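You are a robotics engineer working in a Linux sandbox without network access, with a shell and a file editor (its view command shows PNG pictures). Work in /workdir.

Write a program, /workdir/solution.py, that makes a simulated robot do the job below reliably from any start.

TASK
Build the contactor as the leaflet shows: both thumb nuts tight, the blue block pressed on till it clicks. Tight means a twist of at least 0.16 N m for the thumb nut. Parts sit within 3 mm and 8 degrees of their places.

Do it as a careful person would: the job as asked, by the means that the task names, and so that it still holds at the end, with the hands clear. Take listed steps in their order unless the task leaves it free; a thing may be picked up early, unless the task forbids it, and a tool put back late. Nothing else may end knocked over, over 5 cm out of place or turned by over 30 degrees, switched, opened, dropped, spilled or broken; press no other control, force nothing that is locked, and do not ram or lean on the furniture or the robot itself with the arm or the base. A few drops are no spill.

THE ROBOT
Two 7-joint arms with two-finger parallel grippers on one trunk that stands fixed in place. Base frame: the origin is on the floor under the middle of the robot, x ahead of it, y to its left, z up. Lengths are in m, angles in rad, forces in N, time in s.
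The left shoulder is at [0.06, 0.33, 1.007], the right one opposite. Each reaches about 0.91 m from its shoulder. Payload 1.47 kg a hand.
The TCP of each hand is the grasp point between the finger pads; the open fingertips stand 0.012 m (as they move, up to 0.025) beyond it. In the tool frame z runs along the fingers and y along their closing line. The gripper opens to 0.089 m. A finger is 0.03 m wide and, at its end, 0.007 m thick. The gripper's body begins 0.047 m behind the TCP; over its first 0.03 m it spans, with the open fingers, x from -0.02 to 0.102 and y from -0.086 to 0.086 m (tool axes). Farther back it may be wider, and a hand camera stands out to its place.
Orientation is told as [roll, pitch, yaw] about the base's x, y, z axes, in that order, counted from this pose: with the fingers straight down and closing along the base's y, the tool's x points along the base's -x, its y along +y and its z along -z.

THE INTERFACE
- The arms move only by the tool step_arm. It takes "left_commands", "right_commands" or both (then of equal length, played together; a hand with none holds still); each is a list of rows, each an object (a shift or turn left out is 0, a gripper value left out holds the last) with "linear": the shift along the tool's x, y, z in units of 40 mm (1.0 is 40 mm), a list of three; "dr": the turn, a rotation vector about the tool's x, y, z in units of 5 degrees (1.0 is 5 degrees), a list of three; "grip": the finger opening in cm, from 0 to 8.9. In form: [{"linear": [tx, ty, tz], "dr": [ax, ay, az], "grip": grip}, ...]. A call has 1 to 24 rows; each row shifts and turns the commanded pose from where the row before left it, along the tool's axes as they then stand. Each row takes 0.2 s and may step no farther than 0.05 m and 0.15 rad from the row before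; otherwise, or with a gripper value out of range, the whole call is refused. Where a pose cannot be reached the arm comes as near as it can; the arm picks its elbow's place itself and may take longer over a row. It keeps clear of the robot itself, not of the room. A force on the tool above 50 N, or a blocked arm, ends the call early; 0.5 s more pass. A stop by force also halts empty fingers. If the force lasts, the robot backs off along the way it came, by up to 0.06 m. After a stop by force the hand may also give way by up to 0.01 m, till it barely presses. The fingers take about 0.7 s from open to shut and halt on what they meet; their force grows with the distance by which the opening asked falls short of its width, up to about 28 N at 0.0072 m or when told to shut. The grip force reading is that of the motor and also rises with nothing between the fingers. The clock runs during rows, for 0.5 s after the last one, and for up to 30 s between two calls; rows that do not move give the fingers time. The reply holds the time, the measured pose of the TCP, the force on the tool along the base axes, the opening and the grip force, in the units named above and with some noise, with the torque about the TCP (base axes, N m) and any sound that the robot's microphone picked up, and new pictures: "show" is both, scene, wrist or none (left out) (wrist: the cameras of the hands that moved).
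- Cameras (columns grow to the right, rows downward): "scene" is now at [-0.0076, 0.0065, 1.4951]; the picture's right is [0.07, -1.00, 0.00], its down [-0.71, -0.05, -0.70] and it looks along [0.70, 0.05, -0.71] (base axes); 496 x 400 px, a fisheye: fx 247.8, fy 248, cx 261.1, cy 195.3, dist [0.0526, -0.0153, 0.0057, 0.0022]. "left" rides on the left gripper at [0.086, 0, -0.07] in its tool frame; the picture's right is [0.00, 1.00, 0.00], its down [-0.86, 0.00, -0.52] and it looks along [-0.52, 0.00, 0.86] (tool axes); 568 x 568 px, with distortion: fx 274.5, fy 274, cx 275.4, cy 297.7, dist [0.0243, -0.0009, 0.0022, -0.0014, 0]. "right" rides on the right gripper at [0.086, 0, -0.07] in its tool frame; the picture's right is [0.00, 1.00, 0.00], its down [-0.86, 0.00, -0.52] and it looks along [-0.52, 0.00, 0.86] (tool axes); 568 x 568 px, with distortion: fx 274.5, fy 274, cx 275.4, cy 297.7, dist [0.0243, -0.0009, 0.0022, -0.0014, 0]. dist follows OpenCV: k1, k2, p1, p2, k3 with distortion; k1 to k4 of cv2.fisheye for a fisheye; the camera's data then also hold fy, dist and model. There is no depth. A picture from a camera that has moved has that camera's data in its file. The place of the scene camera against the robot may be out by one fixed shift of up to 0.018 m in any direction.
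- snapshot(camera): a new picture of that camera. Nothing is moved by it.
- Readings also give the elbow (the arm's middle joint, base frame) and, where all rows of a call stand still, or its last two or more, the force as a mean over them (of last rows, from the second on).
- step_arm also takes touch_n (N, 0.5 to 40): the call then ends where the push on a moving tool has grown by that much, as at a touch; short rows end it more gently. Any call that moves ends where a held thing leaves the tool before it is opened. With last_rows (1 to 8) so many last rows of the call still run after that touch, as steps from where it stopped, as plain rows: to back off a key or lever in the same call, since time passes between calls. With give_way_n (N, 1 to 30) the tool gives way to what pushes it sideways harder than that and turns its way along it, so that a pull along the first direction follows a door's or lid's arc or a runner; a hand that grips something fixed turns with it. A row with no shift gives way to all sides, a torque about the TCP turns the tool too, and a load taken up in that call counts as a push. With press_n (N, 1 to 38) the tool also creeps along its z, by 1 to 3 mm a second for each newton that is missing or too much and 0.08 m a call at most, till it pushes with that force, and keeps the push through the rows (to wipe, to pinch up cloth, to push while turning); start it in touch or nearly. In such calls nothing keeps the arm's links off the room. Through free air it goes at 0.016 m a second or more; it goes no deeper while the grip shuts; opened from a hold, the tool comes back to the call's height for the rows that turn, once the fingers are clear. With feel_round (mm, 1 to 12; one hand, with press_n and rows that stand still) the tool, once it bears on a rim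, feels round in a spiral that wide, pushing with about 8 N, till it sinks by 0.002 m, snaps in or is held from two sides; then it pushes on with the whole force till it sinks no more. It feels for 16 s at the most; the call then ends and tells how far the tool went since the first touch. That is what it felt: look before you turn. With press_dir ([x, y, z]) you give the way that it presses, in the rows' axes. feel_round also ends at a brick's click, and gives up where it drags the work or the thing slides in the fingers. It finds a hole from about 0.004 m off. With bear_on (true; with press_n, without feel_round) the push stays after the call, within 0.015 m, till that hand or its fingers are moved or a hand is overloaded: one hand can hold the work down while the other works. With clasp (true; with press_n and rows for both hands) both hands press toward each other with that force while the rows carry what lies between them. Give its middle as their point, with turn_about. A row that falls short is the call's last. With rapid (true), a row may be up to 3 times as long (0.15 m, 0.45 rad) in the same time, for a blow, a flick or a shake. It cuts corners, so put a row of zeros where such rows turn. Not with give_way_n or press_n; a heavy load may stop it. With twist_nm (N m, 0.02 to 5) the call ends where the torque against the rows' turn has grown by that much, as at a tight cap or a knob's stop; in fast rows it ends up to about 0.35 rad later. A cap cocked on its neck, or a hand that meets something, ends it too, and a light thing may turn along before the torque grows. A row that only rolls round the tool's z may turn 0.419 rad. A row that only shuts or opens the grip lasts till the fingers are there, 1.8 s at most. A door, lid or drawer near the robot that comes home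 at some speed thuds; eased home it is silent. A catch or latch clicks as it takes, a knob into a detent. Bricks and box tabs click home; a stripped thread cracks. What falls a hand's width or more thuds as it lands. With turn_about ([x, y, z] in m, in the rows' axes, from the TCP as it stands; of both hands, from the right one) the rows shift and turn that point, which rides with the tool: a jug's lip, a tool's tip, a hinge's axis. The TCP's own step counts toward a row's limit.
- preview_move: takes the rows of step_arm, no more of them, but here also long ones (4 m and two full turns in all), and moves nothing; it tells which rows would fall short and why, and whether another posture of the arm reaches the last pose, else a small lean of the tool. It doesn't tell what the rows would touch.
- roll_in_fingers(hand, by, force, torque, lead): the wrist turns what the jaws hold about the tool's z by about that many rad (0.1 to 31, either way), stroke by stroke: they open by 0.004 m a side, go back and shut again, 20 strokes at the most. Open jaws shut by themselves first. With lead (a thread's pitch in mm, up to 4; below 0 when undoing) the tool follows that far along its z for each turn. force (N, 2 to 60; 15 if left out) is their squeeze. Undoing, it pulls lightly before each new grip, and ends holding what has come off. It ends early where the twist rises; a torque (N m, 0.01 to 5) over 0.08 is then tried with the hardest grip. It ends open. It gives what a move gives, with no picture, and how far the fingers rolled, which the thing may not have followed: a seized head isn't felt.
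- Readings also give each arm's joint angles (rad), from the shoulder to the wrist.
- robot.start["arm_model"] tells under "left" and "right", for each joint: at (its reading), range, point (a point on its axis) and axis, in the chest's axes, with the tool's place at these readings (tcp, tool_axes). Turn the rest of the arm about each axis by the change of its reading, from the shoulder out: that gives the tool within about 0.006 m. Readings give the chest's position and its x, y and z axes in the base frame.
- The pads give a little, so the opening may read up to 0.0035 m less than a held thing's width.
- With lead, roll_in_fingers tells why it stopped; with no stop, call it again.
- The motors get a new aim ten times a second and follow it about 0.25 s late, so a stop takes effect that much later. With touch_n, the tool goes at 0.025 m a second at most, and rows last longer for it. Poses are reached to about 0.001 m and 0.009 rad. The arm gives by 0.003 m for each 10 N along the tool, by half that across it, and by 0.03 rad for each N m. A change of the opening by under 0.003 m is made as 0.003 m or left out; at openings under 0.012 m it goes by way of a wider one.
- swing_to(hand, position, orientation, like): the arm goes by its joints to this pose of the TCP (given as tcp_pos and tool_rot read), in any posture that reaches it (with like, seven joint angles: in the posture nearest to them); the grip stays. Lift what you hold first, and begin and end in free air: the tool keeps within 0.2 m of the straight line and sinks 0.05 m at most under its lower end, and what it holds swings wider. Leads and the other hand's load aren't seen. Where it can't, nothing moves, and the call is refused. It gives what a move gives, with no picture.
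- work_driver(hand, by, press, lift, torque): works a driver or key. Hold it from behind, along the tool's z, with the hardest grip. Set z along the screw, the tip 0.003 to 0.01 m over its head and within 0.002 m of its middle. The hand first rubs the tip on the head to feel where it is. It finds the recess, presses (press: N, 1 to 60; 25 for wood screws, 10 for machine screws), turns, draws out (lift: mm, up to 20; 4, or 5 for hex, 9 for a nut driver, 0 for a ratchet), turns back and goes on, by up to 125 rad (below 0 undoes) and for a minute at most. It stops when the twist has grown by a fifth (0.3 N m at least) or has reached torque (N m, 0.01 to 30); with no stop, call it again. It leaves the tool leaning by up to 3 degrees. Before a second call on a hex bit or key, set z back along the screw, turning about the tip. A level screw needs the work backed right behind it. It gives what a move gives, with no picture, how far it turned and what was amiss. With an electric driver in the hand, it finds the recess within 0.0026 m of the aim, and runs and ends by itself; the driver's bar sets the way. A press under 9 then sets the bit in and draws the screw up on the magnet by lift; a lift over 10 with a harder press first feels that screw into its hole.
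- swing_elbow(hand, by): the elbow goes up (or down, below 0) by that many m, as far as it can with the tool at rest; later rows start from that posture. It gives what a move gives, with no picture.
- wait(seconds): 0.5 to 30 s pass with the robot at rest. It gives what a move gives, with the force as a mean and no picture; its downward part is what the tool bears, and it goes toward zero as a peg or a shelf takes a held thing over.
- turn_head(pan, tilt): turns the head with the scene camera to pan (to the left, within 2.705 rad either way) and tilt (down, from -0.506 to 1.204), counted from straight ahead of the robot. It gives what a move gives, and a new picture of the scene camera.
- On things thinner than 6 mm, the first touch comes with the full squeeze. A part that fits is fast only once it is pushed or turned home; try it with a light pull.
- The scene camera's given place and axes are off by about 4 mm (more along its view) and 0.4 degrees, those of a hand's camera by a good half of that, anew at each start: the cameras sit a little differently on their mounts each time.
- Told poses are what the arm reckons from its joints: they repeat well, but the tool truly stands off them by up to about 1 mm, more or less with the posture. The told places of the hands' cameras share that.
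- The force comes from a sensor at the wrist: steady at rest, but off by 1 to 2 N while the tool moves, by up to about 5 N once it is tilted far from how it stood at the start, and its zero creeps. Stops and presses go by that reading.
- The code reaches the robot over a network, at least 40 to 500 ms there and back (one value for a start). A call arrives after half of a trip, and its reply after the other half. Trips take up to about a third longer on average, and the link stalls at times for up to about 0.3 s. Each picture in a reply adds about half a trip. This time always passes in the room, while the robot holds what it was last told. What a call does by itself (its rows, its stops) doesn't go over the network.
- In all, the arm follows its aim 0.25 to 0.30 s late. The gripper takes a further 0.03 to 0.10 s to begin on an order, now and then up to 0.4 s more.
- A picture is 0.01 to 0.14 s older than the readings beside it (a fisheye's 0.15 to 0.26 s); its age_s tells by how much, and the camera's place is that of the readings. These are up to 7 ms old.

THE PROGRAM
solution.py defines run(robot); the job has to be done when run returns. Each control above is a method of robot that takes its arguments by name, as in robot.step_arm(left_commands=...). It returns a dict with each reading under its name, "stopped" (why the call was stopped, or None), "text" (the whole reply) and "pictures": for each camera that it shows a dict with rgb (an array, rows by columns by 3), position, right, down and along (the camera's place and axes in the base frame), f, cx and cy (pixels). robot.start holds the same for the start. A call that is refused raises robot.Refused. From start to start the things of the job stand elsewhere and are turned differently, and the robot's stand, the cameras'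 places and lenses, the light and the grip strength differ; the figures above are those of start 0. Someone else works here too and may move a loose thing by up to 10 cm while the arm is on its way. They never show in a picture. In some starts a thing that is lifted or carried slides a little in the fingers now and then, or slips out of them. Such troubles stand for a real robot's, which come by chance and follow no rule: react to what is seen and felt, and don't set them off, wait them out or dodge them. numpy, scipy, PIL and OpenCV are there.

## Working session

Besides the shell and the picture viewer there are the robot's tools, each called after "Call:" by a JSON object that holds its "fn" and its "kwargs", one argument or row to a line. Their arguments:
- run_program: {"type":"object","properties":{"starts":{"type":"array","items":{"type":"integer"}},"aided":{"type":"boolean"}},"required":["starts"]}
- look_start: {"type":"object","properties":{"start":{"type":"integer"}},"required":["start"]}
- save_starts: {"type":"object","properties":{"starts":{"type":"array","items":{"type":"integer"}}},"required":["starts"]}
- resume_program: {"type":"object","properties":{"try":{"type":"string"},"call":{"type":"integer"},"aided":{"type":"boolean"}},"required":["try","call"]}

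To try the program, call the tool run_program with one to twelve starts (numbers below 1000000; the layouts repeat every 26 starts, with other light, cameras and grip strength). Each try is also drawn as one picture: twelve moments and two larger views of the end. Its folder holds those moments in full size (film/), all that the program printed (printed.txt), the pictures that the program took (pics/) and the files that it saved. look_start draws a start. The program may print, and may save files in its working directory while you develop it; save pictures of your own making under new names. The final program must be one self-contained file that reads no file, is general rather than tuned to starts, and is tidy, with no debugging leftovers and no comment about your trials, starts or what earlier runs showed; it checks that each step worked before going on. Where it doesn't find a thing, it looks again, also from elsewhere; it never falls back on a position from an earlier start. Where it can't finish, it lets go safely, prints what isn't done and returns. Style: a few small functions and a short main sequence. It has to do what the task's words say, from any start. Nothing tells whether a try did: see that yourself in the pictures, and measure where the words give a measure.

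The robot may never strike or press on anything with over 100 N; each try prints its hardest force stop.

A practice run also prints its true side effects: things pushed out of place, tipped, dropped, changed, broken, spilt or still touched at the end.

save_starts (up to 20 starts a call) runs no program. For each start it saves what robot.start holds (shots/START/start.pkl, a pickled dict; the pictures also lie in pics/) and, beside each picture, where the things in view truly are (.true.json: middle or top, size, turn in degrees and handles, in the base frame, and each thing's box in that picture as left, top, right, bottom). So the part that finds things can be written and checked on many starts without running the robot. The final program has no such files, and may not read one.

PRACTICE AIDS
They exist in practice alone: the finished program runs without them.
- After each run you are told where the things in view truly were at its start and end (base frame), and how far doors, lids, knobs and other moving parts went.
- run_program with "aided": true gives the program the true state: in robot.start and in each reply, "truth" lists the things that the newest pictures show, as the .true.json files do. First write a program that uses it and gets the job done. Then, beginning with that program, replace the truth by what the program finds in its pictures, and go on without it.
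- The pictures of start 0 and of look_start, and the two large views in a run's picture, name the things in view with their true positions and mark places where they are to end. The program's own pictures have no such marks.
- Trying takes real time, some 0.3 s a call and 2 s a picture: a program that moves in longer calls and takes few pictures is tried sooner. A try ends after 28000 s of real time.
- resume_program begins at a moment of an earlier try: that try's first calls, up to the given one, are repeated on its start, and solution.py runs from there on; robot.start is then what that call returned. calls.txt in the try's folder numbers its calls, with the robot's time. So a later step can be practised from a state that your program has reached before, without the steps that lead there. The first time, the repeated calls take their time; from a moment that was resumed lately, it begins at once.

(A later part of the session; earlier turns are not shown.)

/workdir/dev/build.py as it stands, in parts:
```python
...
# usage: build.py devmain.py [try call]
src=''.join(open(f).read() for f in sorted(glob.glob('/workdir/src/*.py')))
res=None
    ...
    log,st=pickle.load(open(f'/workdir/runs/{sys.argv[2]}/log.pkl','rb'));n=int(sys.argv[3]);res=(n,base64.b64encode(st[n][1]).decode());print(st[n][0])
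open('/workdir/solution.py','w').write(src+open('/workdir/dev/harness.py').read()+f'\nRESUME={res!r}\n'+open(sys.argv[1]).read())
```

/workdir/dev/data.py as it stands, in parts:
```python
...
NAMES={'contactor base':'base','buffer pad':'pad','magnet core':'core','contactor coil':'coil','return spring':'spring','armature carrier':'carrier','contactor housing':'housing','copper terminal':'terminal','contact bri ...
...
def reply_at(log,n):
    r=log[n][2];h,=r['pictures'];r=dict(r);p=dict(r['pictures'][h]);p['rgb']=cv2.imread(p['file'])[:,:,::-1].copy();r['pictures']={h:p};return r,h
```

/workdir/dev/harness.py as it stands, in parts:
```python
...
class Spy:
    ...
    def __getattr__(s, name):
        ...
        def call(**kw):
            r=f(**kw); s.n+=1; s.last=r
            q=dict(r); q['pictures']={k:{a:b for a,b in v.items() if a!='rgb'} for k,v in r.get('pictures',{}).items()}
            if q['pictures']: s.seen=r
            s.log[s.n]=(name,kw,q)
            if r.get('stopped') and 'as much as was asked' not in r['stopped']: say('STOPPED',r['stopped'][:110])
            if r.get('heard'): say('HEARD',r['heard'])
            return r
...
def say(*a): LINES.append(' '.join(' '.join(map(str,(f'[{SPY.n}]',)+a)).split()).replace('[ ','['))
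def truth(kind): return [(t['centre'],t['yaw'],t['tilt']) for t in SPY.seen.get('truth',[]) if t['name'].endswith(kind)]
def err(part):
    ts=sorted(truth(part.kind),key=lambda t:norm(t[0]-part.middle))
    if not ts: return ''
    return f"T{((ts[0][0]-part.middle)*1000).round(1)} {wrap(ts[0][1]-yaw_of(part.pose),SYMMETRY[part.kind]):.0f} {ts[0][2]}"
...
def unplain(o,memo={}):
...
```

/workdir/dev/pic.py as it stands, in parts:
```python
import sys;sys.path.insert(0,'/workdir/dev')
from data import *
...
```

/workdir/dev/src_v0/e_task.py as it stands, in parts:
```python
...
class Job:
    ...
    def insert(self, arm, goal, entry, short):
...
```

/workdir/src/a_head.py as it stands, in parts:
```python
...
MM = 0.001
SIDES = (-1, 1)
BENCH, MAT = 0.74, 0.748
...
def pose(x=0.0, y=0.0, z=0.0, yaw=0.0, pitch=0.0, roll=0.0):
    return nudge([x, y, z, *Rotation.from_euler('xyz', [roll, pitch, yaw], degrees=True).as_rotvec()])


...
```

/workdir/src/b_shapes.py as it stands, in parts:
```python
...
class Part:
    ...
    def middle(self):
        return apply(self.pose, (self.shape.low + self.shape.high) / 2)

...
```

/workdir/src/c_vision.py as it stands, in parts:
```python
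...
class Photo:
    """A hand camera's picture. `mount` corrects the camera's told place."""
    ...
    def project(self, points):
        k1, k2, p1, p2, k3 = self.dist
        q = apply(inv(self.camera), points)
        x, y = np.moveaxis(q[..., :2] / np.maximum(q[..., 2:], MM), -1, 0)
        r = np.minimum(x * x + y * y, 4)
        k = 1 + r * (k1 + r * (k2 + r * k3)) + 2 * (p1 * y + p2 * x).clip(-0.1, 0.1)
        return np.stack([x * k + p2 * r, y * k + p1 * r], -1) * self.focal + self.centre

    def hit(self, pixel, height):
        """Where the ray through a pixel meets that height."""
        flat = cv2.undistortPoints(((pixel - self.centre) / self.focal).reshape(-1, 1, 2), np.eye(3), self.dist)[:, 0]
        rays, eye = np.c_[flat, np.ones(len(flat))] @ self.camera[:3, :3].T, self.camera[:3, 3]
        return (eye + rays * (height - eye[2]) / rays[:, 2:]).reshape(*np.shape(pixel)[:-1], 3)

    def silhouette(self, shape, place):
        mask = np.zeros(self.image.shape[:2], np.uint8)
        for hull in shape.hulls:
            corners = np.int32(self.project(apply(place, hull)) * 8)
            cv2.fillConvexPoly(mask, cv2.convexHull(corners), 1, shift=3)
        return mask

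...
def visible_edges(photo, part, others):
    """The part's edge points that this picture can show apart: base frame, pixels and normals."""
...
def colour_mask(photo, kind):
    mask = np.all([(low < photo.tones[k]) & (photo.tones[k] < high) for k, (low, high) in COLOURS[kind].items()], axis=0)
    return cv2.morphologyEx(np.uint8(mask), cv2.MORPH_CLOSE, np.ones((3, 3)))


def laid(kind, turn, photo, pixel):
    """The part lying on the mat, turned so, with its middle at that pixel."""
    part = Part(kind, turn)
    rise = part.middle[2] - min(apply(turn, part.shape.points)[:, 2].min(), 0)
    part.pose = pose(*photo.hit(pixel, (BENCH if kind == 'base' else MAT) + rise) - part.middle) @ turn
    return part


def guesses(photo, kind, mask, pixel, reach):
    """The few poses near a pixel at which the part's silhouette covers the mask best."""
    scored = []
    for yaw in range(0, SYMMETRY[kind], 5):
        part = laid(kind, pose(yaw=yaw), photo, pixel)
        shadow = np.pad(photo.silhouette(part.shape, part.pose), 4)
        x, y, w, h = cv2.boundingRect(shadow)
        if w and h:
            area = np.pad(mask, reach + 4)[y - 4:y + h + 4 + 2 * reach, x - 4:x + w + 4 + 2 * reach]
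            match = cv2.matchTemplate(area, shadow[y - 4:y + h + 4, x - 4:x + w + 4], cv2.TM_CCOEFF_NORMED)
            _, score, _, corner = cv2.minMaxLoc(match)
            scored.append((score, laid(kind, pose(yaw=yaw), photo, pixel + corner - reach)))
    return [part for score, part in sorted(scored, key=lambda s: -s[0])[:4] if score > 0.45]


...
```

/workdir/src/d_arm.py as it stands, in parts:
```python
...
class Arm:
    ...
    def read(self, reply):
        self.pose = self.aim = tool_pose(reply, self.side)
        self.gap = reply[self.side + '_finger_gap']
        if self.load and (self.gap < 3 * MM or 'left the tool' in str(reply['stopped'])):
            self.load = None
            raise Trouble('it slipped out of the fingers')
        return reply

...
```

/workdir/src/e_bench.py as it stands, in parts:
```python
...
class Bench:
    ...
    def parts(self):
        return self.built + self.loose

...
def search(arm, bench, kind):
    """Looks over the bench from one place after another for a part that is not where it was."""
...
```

View /workdir/pics/a.png

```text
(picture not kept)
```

```bash
cd /workdir
cat > dev/off.py <<'E'
import sys,glob,pickle,functools,re
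sys.path.insert(0,'/workdir/dev')
from data import runlog,reply_at,NAMES
exec(''.join(open(f).read() for f in sorted(glob.glob('/workdir/src/*.py'))))
exec(open('/workdir/dev/harness.py').read())
SPY=types.SimpleNamespace(n=0,seen={})
rl=functools.lru_cache(None)(runlog)
def world(t,n):
    log,st=rl(t);k=max([k for k in st if k<=n] or [min(st)]);unplain.__defaults__[0].clear();return unplain(pickle.loads(st[k][1]))
def photo(t,n):
    log,st=rl(t);n=max(k for k in log if k<=n and log[k][2]['pictures']);r,h=reply_at(log,n);L,R,b=world(t,n);SPY.seen=r;SPY.n=n
    p=Photo(r,h,(L if h=='left' else R).mount);p.n=n;p.truth=r.get('truth',[]);return p
def says(t): return [(int(l[1:l.index(']')]),l[l.index(']')+2:].strip()) for l in open(f'/workdir/runs/{t}/say.txt') if l[0]=='[']
def draw(p,parts,others=(),img=None,half=70,sc=3,at=None,text=''):
    c=p.project(parts[0].middle if at is None else at).astype(int).clip(half,567-half)
    im=np.uint8((p.image if img is None else img).clip(0,255));im=np.repeat(im.reshape(568,568,1),3,2) if im.size==568*568 else im
    im=cv2.resize(im[c[1]-half:c[1]+half,c[0]-half:c[0]+half,::-1],None,fx=sc,fy=sc,interpolation=cv2.INTER_CUBIC)
    for part in parts:
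        for q in visible_edges(p,part,others)[1]: cv2.circle(im,tuple(((q-c+half+.5)*sc).astype(int).tolist()),1 if sc>2.5 else 0,(0,255,0),-1)
    cv2.putText(im,text,(3,14),0,.45,(0,255,255),1)
    return im
def sheet(ims,cols):
    ims=list(ims)
    while len(ims)%cols: ims.append(ims[0]*0)
    cv2.imwrite('/workdir/pics/a.png',np.vstack([np.hstack(ims[i:i+cols]) for i in range(0,len(ims),cols)]))
E
cat > dev/t11.py <<'E'
exec(open('/workdir/dev/off.py').read())
ims=[];im2=[]
for t in ['017_start106','017_start109','017_start110']:
    S=says(t);k=[i for i,(n,l) in enumerate(S) if l.startswith('gripped 0.01') and 'spring' in S[i-1][1]][0]
    for n in (S[k-1][0],S[k][0]+1):
        p=photo(t,n);tr=min(truth('spring'),key=lambda a:norm(a[0][:2]-p.hand[1][:2,3]))
        part=Part('spring',pose(tr[0][0],tr[0][1]-.0015,MAT));ims.append(draw(p,[part],half=55,sc=2.2,text=f'{t[9:]}:{n}'));im2.append(draw(p,[part],img=p.texture,half=55,sc=2.2))
sheet(ims+im2,6)
E
python dev/t11.py; grep -n -A32 "===== spring" runs/017_start109/say.txt | cut -c1-170 | head -40
```

```text
61:[132] ===== spring t 278.4
62-[132] hold 0.013000000000000001 [0. 0. 0.]
63-[135] locate spring [704.2 311.2 748. 0. 0. -90. ] by [-4.4 1.3 0. 0. ] [0.48] [0.21 0.48 0.14 0.36 0.32 0.18] T[-1.2 -0.2 0. ] -0 0
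64-[137] locate spring [699.1 311.4 742.1 0. 0. -90. ] by [-0.2 -5.1 -5.9 0. ] [0.22, 0.79] [0.53 0.41 0.44 0.5 0.61 0.43] T[3.9 -0.4 5.9] 0 0
65-[139] gripped 0.0129 [0.09 -0.11 -0.11]
66-[144] slid [0. 0. 0. 0. 0. 0.] [] 0.0129 T[4.7 -0.2 6.4] -0 0
67-[144] locate base [614.5 9. 740.6 0. 0. -89.6] by [-0.5 -0.1 0. 0.1] [0.77] [0.8 0.77 0.72 0.76 0.78 0.77] T[-0.5 -1. -0.1] -0 0
68-[146] slid [0. 0. 0. 0. 0. 0.] [] 0.0129 T[5.7 -0.4 6.3] -0 0
69-[146] locate base [614.7 9.2 740.8 0. 0. -89.7] by [-0.1 0.2 0.3 0. ] [0.78, 0.77] [0.8 0.78 0.79 0.77 0.78 0.77] T[-0.7 -1.2 -0.3] -0 0
70-[148] peck 0 [-0.8 0.2 89. 0. 0.1 -0.1]
71-[151] peck 1 [-0.8 -0.3 89.3 -0.7 0.4 0.4]
72-[154] peck 2 [0.3 0.7 89.2 -0.2 0.5 -0.1]
73-[156] slid [0. 0. 0. 0. 0. 0.] [] 0.0129 T[5. -0.7 6.1] -0 1
74-[158] peck 3 [-0.1 -0.4 89. 0. 0.1 -0.1]
75-[161] peck 4 [0.1 0.1 89.1 0.6 -0.2 0.3]
76-[164] peck 5 [0.3 0.9 88.6 0. -0.5 -0.3]
77-[167] peck 6 [-0.5 -0.3 89. -0.5 -0.7 -0.2]
78-[170] peck 7 [0.6 -0.4 89. -0.2 0. 0.3]
79-[173] peck 8 [-0.9 0.4 89. 0.1 0.6 0.3]
80-[176] peck 9 [-0.5 -0.5 88.9 0.2 0.6 -0.3]
81-[179] peck 10 [0.9 0.5 88.7 -0.1 0. 0.3]
82-[182] peck 11 [-1.1 -0.2 89. -0.6 -0.2 0.3]
83-[185] peck 12 [0.9 -0.6 88.8 0.1 -0.5 -0.3]
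84-[187] slid [0. 0. 0. 0. 0. 0.] [] 0.0125 T[5.3 -0.5 6.4] -0 1
85-[189] peck 13 [0.4 0.9 89. 0.5 -0.4 0.3]
86-[192] peck 14 [-1.1 -0.5 88.9 0.4 0.1 0.3]
87-[195] peck 15 [1.1 -0.5 88.9 -0.5 0.3 -0.6]
88-[198] peck 16 [-0.6 1.5 89. -0.5 0.3 0. ]
89-[201] peck 17 [0. -1.6 88.9 0.1 0.1 0. ]
90-[204] peck 18 [1. 0.7 88.9 0.2 0. -0.4]
91-[207] peck 19 [-0.6 0.5 88.7 0.3 -0.5 0. ]
92-[210] peck 20 [0.6 -0.9 88.7 -0.3 -0.2 0.5]
93-[213] peck 21 [0. 1.3 88.8 -0.3 -0.2 -0.4]
--
135:[319] ===== spring t 537.7
136-[324] gather spring 0 []
137-[324] truth [([0.615, 0.071, 0.776], -44.0, 0), ([0.648, 0.131, 0.754], -44.0, 90)]
138-[326] gather spring 1 [0.37 0.21]
139-[326] found [653.7 132. 748. 0. 0. -1.1] T[-5.7 -1. -16. ] 0 90
140-[326] hold 0.013000000000000001 [-1.1 -0. 0. ]
```

View /workdir/pics/a.png

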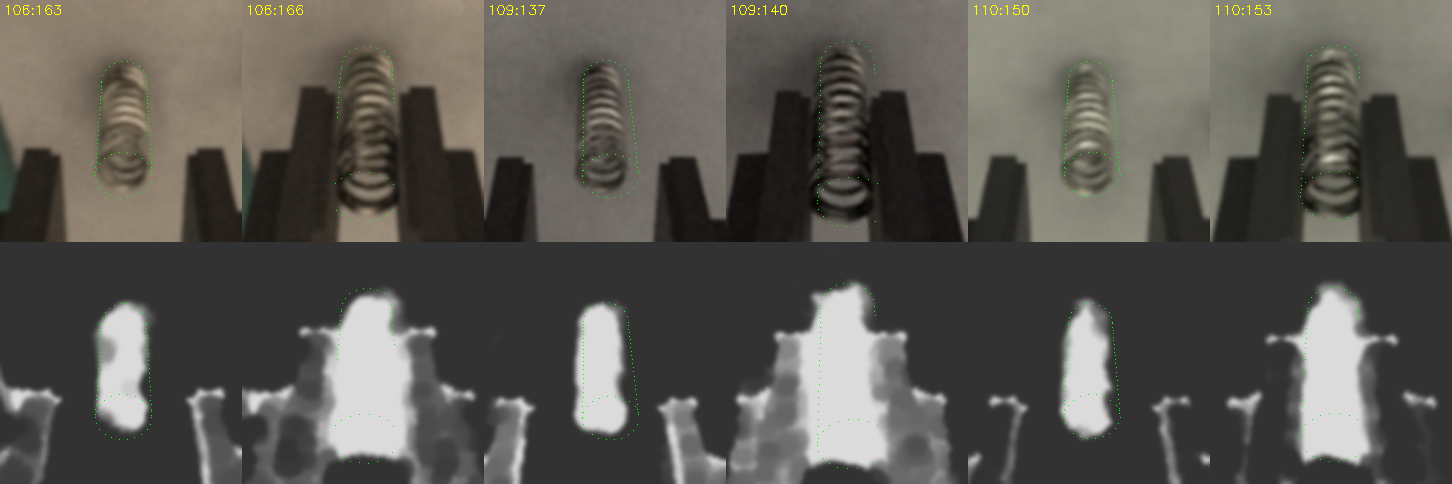

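```bash
cd /workdir; cp -r src dev/src_v1; python - <<'E'
s=open('src/c_vision.py').read()
a=s.index('def laid(');b=s.index('def guesses(')
new='''def cover(photo, mask, part, reach):
    """How well the part's silhouette covers the mask when shifted by up to `reach` pixels, and that shift."""
    shadow = np.pad(photo.silhouette(part.shape, part.pose), 4)
    x, y, w, h = cv2.boundingRect(shadow)
    if not w:
        return 0, 0
    area = np.pad(mask, reach + 4)[y - 4:y + h + 4 + 2 * reach, x - 4:x + w + 4 + 2 * reach]
    match = cv2.matchTemplate(area, shadow[y - 4:y + h + 4, x - 4:x + w + 4], cv2.TM_CCOEFF_NORMED)
    return max(match.max(), 0), np.argwhere(match > match.max() - 0.01).mean(0)[::-1] - reach


def align(masks, part, reach, level=True):
    """Shifts the part (at its height, if `level`) onto each photo's mask, and tells how well it covers them."""
    A, b, scores = np.diag([1e-3, 1e-3, 1e4 if level else 1e-3]), np.zeros(3), []
    for photo, mask in masks.items():
        score, shift = cover(photo, mask, part, reach)
        point = photo.hit(photo.project(part.middle) + shift, part.middle[2])
        ray = point - photo.camera[:3, 3]
        across = score ** 2 * (np.eye(3) - np.outer(ray, ray) / (ray @ ray))
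        A, b, scores = A + across, b + across @ (point - part.middle), scores + [score]
    part.pose = pose(*np.linalg.solve(A, b)) @ part.pose
    return np.mean(scores)


'''
s=s[:a]+new+s[a:]
open('src/c_vision.py','w').write(s)
E
cat > dev/t11.py <<'E'
exec(open('/workdir/dev/off.py').read())
ims=[]
for t in sorted(glob.glob('runs/017*')):
    t=t[5:];S=says(t);coil=[l for n,l in S if l.startswith('locate coil')][1];bias=np.array(re.search(r'T\[(.*?)\]',coil)[1].split(),float)
    out=[];seat=[];empty=[]
    for i,(n,l) in enumerate(S):
        if l.startswith('locate spring') and S[i-1][1].startswith('locate spring'):
            ps=[photo(t,S[i-1][0]),photo(t,n)];f=np.array(re.search(r'\[(.*?)\]',l)[1].split(),float)
            r=[]
            for use in (ps[:1],ps[1:],ps):
                part=Part('spring',pose(f[0]*MM+.002,f[1]*MM-.002,MAT));m={p:colour_mask(p,'spring') for p in use}
                align(m,part,14);sc=align(m,part,3);tr=min(truth('spring'),key=lambda a:norm(a[0]-part.middle))
                r.append(f'{sc:.2f} {(((tr[0]-part.middle)*1000-bias)[:2]).round(1)}')
            print(t[9:],n,*r,tr[2])
        if l.startswith('locate spring') and S[i+1][1].startswith('seated'):
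            f=np.array(re.search(r'\[(.*?)\]',S[i-1][1])[1].split(),float);B=pose(f[0]*MM,f[1]*MM,BENCH,f[5]);ps=[photo(t,n-1),photo(t,n)]
            for sd in SIDES:
                r=[]
                for p in ps:
                    part=Part('spring',B@pose(sd*.062,z=.014));m={p:colour_mask(p,'spring')};r.append(round(float(align(m,part,3)),2))
                (seat if any(norm(a[0]-part.middle)<.008 for a in truth('spring')) else empty).append(r)
    print('   seated',seat,'empty',empty)
E
python dev/t11.py
```

```text
101 137 0.77 [-0.8 -0.1] 0.87 [-1.3  0.2] 0.81 [-0.8  0.1] 0
101 176 0.74 [-0.8  0. ] 0.85 [-1.1  0.5] 0.79 [-0.8  0.1] 0
101 342 0.83 [-0.1  1.1] 0.88 [-0.3  1.4] 0.85 [-0.5  1.4] 0
101 499 0.74 [-1.   0.9] 0.88 [-1.6  1.3] 0.81 [-1.3  1.1] 0
101 654 0.57 [-14.2   7.7] 0.42 [-13.6  19.1] 0.44 [-14.1   9.6] 90
   seated [[0.81, 0.74]] empty [[0.27, 0.1]]
106 140 0.71 [-1.1  0.2] 0.79 [-1.3  0.3] 0.76 [-1.   0.5] 0
106 163 0.72 [-0.9  0.7] 0.81 [-1.6  0.3] 0.76 [-1.2  0.3] 0
106 196 0.75 [-1.3  0.4] 0.78 [-1.   0.5] 0.77 [-1.3  0.7] 0
106 213 0.71 [-1.6  0.6] 0.81 [-2.   0.6] 0.76 [-1.7  0.7] 0
   seated [[0.79, 0.78], [0.87, 0.82], [0.8, 0.72]] empty [[0.27, 0.15]]
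107 171 0.73 [-0.4 -0.8] 0.87 [-0.8  0.1] 0.80 [-0.4 -0.5] 0
107 202 0.71 [-0.1  0.5] 0.88 [-0.8 -0. ] 0.79 [-0.6  0.1] 0
   seated [[0.9, 0.66], [0.91, 0.81], [0.68, 0.73]] empty [[0.29, 0.13]]
108 143 0.73 [-0.7  0.3] 0.81 [-0.8  0.7] 0.78 [-0.8  0.6] 0
108 173 0.72 [-0.7 -0.3] 0.85 [-1.   0.2] 0.78 [-0.7  0. ] 0
108 327 0.82 [-1.1 -0.1] 0.84 [-1.6  0.9] 0.83 [-1.4  0.4] 0
108 497 0.78 [-0.4 -0.4] 0.85 [-1.4  0.4] 0.82 [-0.8  0.2] 0
108 671 0.85 [-0.2  0.2] 0.84 [-0.9  0.7] 0.84 [-0.5  0.5] 0
   seated [[0.88, 0.8], [0.87, 0.85], [0.74, 0.81]] empty [[0.21, 0.07]]
109 137 0.71 [-1.8 -0.4] 0.83 [-0.9 -0.6] 0.78 [-1.3 -0.5] 0
109 294 0.78 [-0.8 -0.4] 0.84 [-0.9 -0.1] 0.81 [-0.9 -0.3] 0
109 331 0.51 [-12.9 -10.8] 0.46 [-13.7   5.7] 0.32 [-12.3  -2.2] 90
109 346 0.61 [4.2 7. ] 0.49 [-13.1   5.9] 0.42 [-1.7  5. ] 90
109 361 0.53 [-7.8 -0.5] 0.48 [-13.    5.5] 0.47 [-8.6  1.1] 90
   seated [[0.79, 0.75]] empty [[0.23, 0.16]]
110 142 0.74 [ 0.1 -0.1] 0.77 [ 0.3 -0.1] 0.75 [ 0.2 -0.1] 0
110 150 0.72 [ 0.  -0.8] 0.80 [-0.5 -0.2] 0.77 [-0.2 -0.5] 0
110 191 0.74 [ 0.3 -0.9] 0.82 [-0.6 -0.3] 0.77 [-0.1 -0.6] 0
   seated [[0.82, 0.77], [0.88, 0.85], [0.74, 0.78]] empty [[0.17, 0.09]]
27 144 0.73 [-0.5  0.1] 0.84 [-0.8  0.4] 0.78 [-0.7  0.2] 0
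27 185 0.74 [-0.2 -0.4] 0.82 [-0.3  0.5] 0.78 [-0.2  0.2] 0
27 349 0.81 [-0.2  0.3] 0.85 [0.4 0.5] 0.83 [-0.   0.5] 0
27 506 0.87 [-0.4  0.3] 0.85 [-0.3  0.9] 0.87 [-0.6  0.7] 0
27 662 0.88 [ 0.2 -0.1] 0.87 [3.6 0.4] 0.86 [1.  0.3] 0
   seated [[0.82, 0.8], [0.86, 0.8], [0.77, 0.78]] empty [[0.29, 0.06]]
3 184 0.71 [-0.6  0.3] 0.85 [-0.9  0.4] 0.78 [-0.7  0.4] 0
3 220 0.73 [-0.4  0. ] 0.89 [-0.4  0.3] 0.81 [-0.6  0.3] 0
3 374 0.91 [-1.2  0.6] 0.86 [-0.6  0.9] 0.87 [-0.8  0.7] 0
3 527 0.89 [-1.4 -0. ] 0.90 [-0.7  0.5] 0.90 [-1.1  0.2] 0
3 687 0.88 [-0.8  0.8] 0.85 [2.1 1.1] 0.86 [0.2 0.9] 0
   seated [[0.79, 0.75], [0.86, 0.87], [0.63, 0.78]] empty [[0.31, 0.06]]
```

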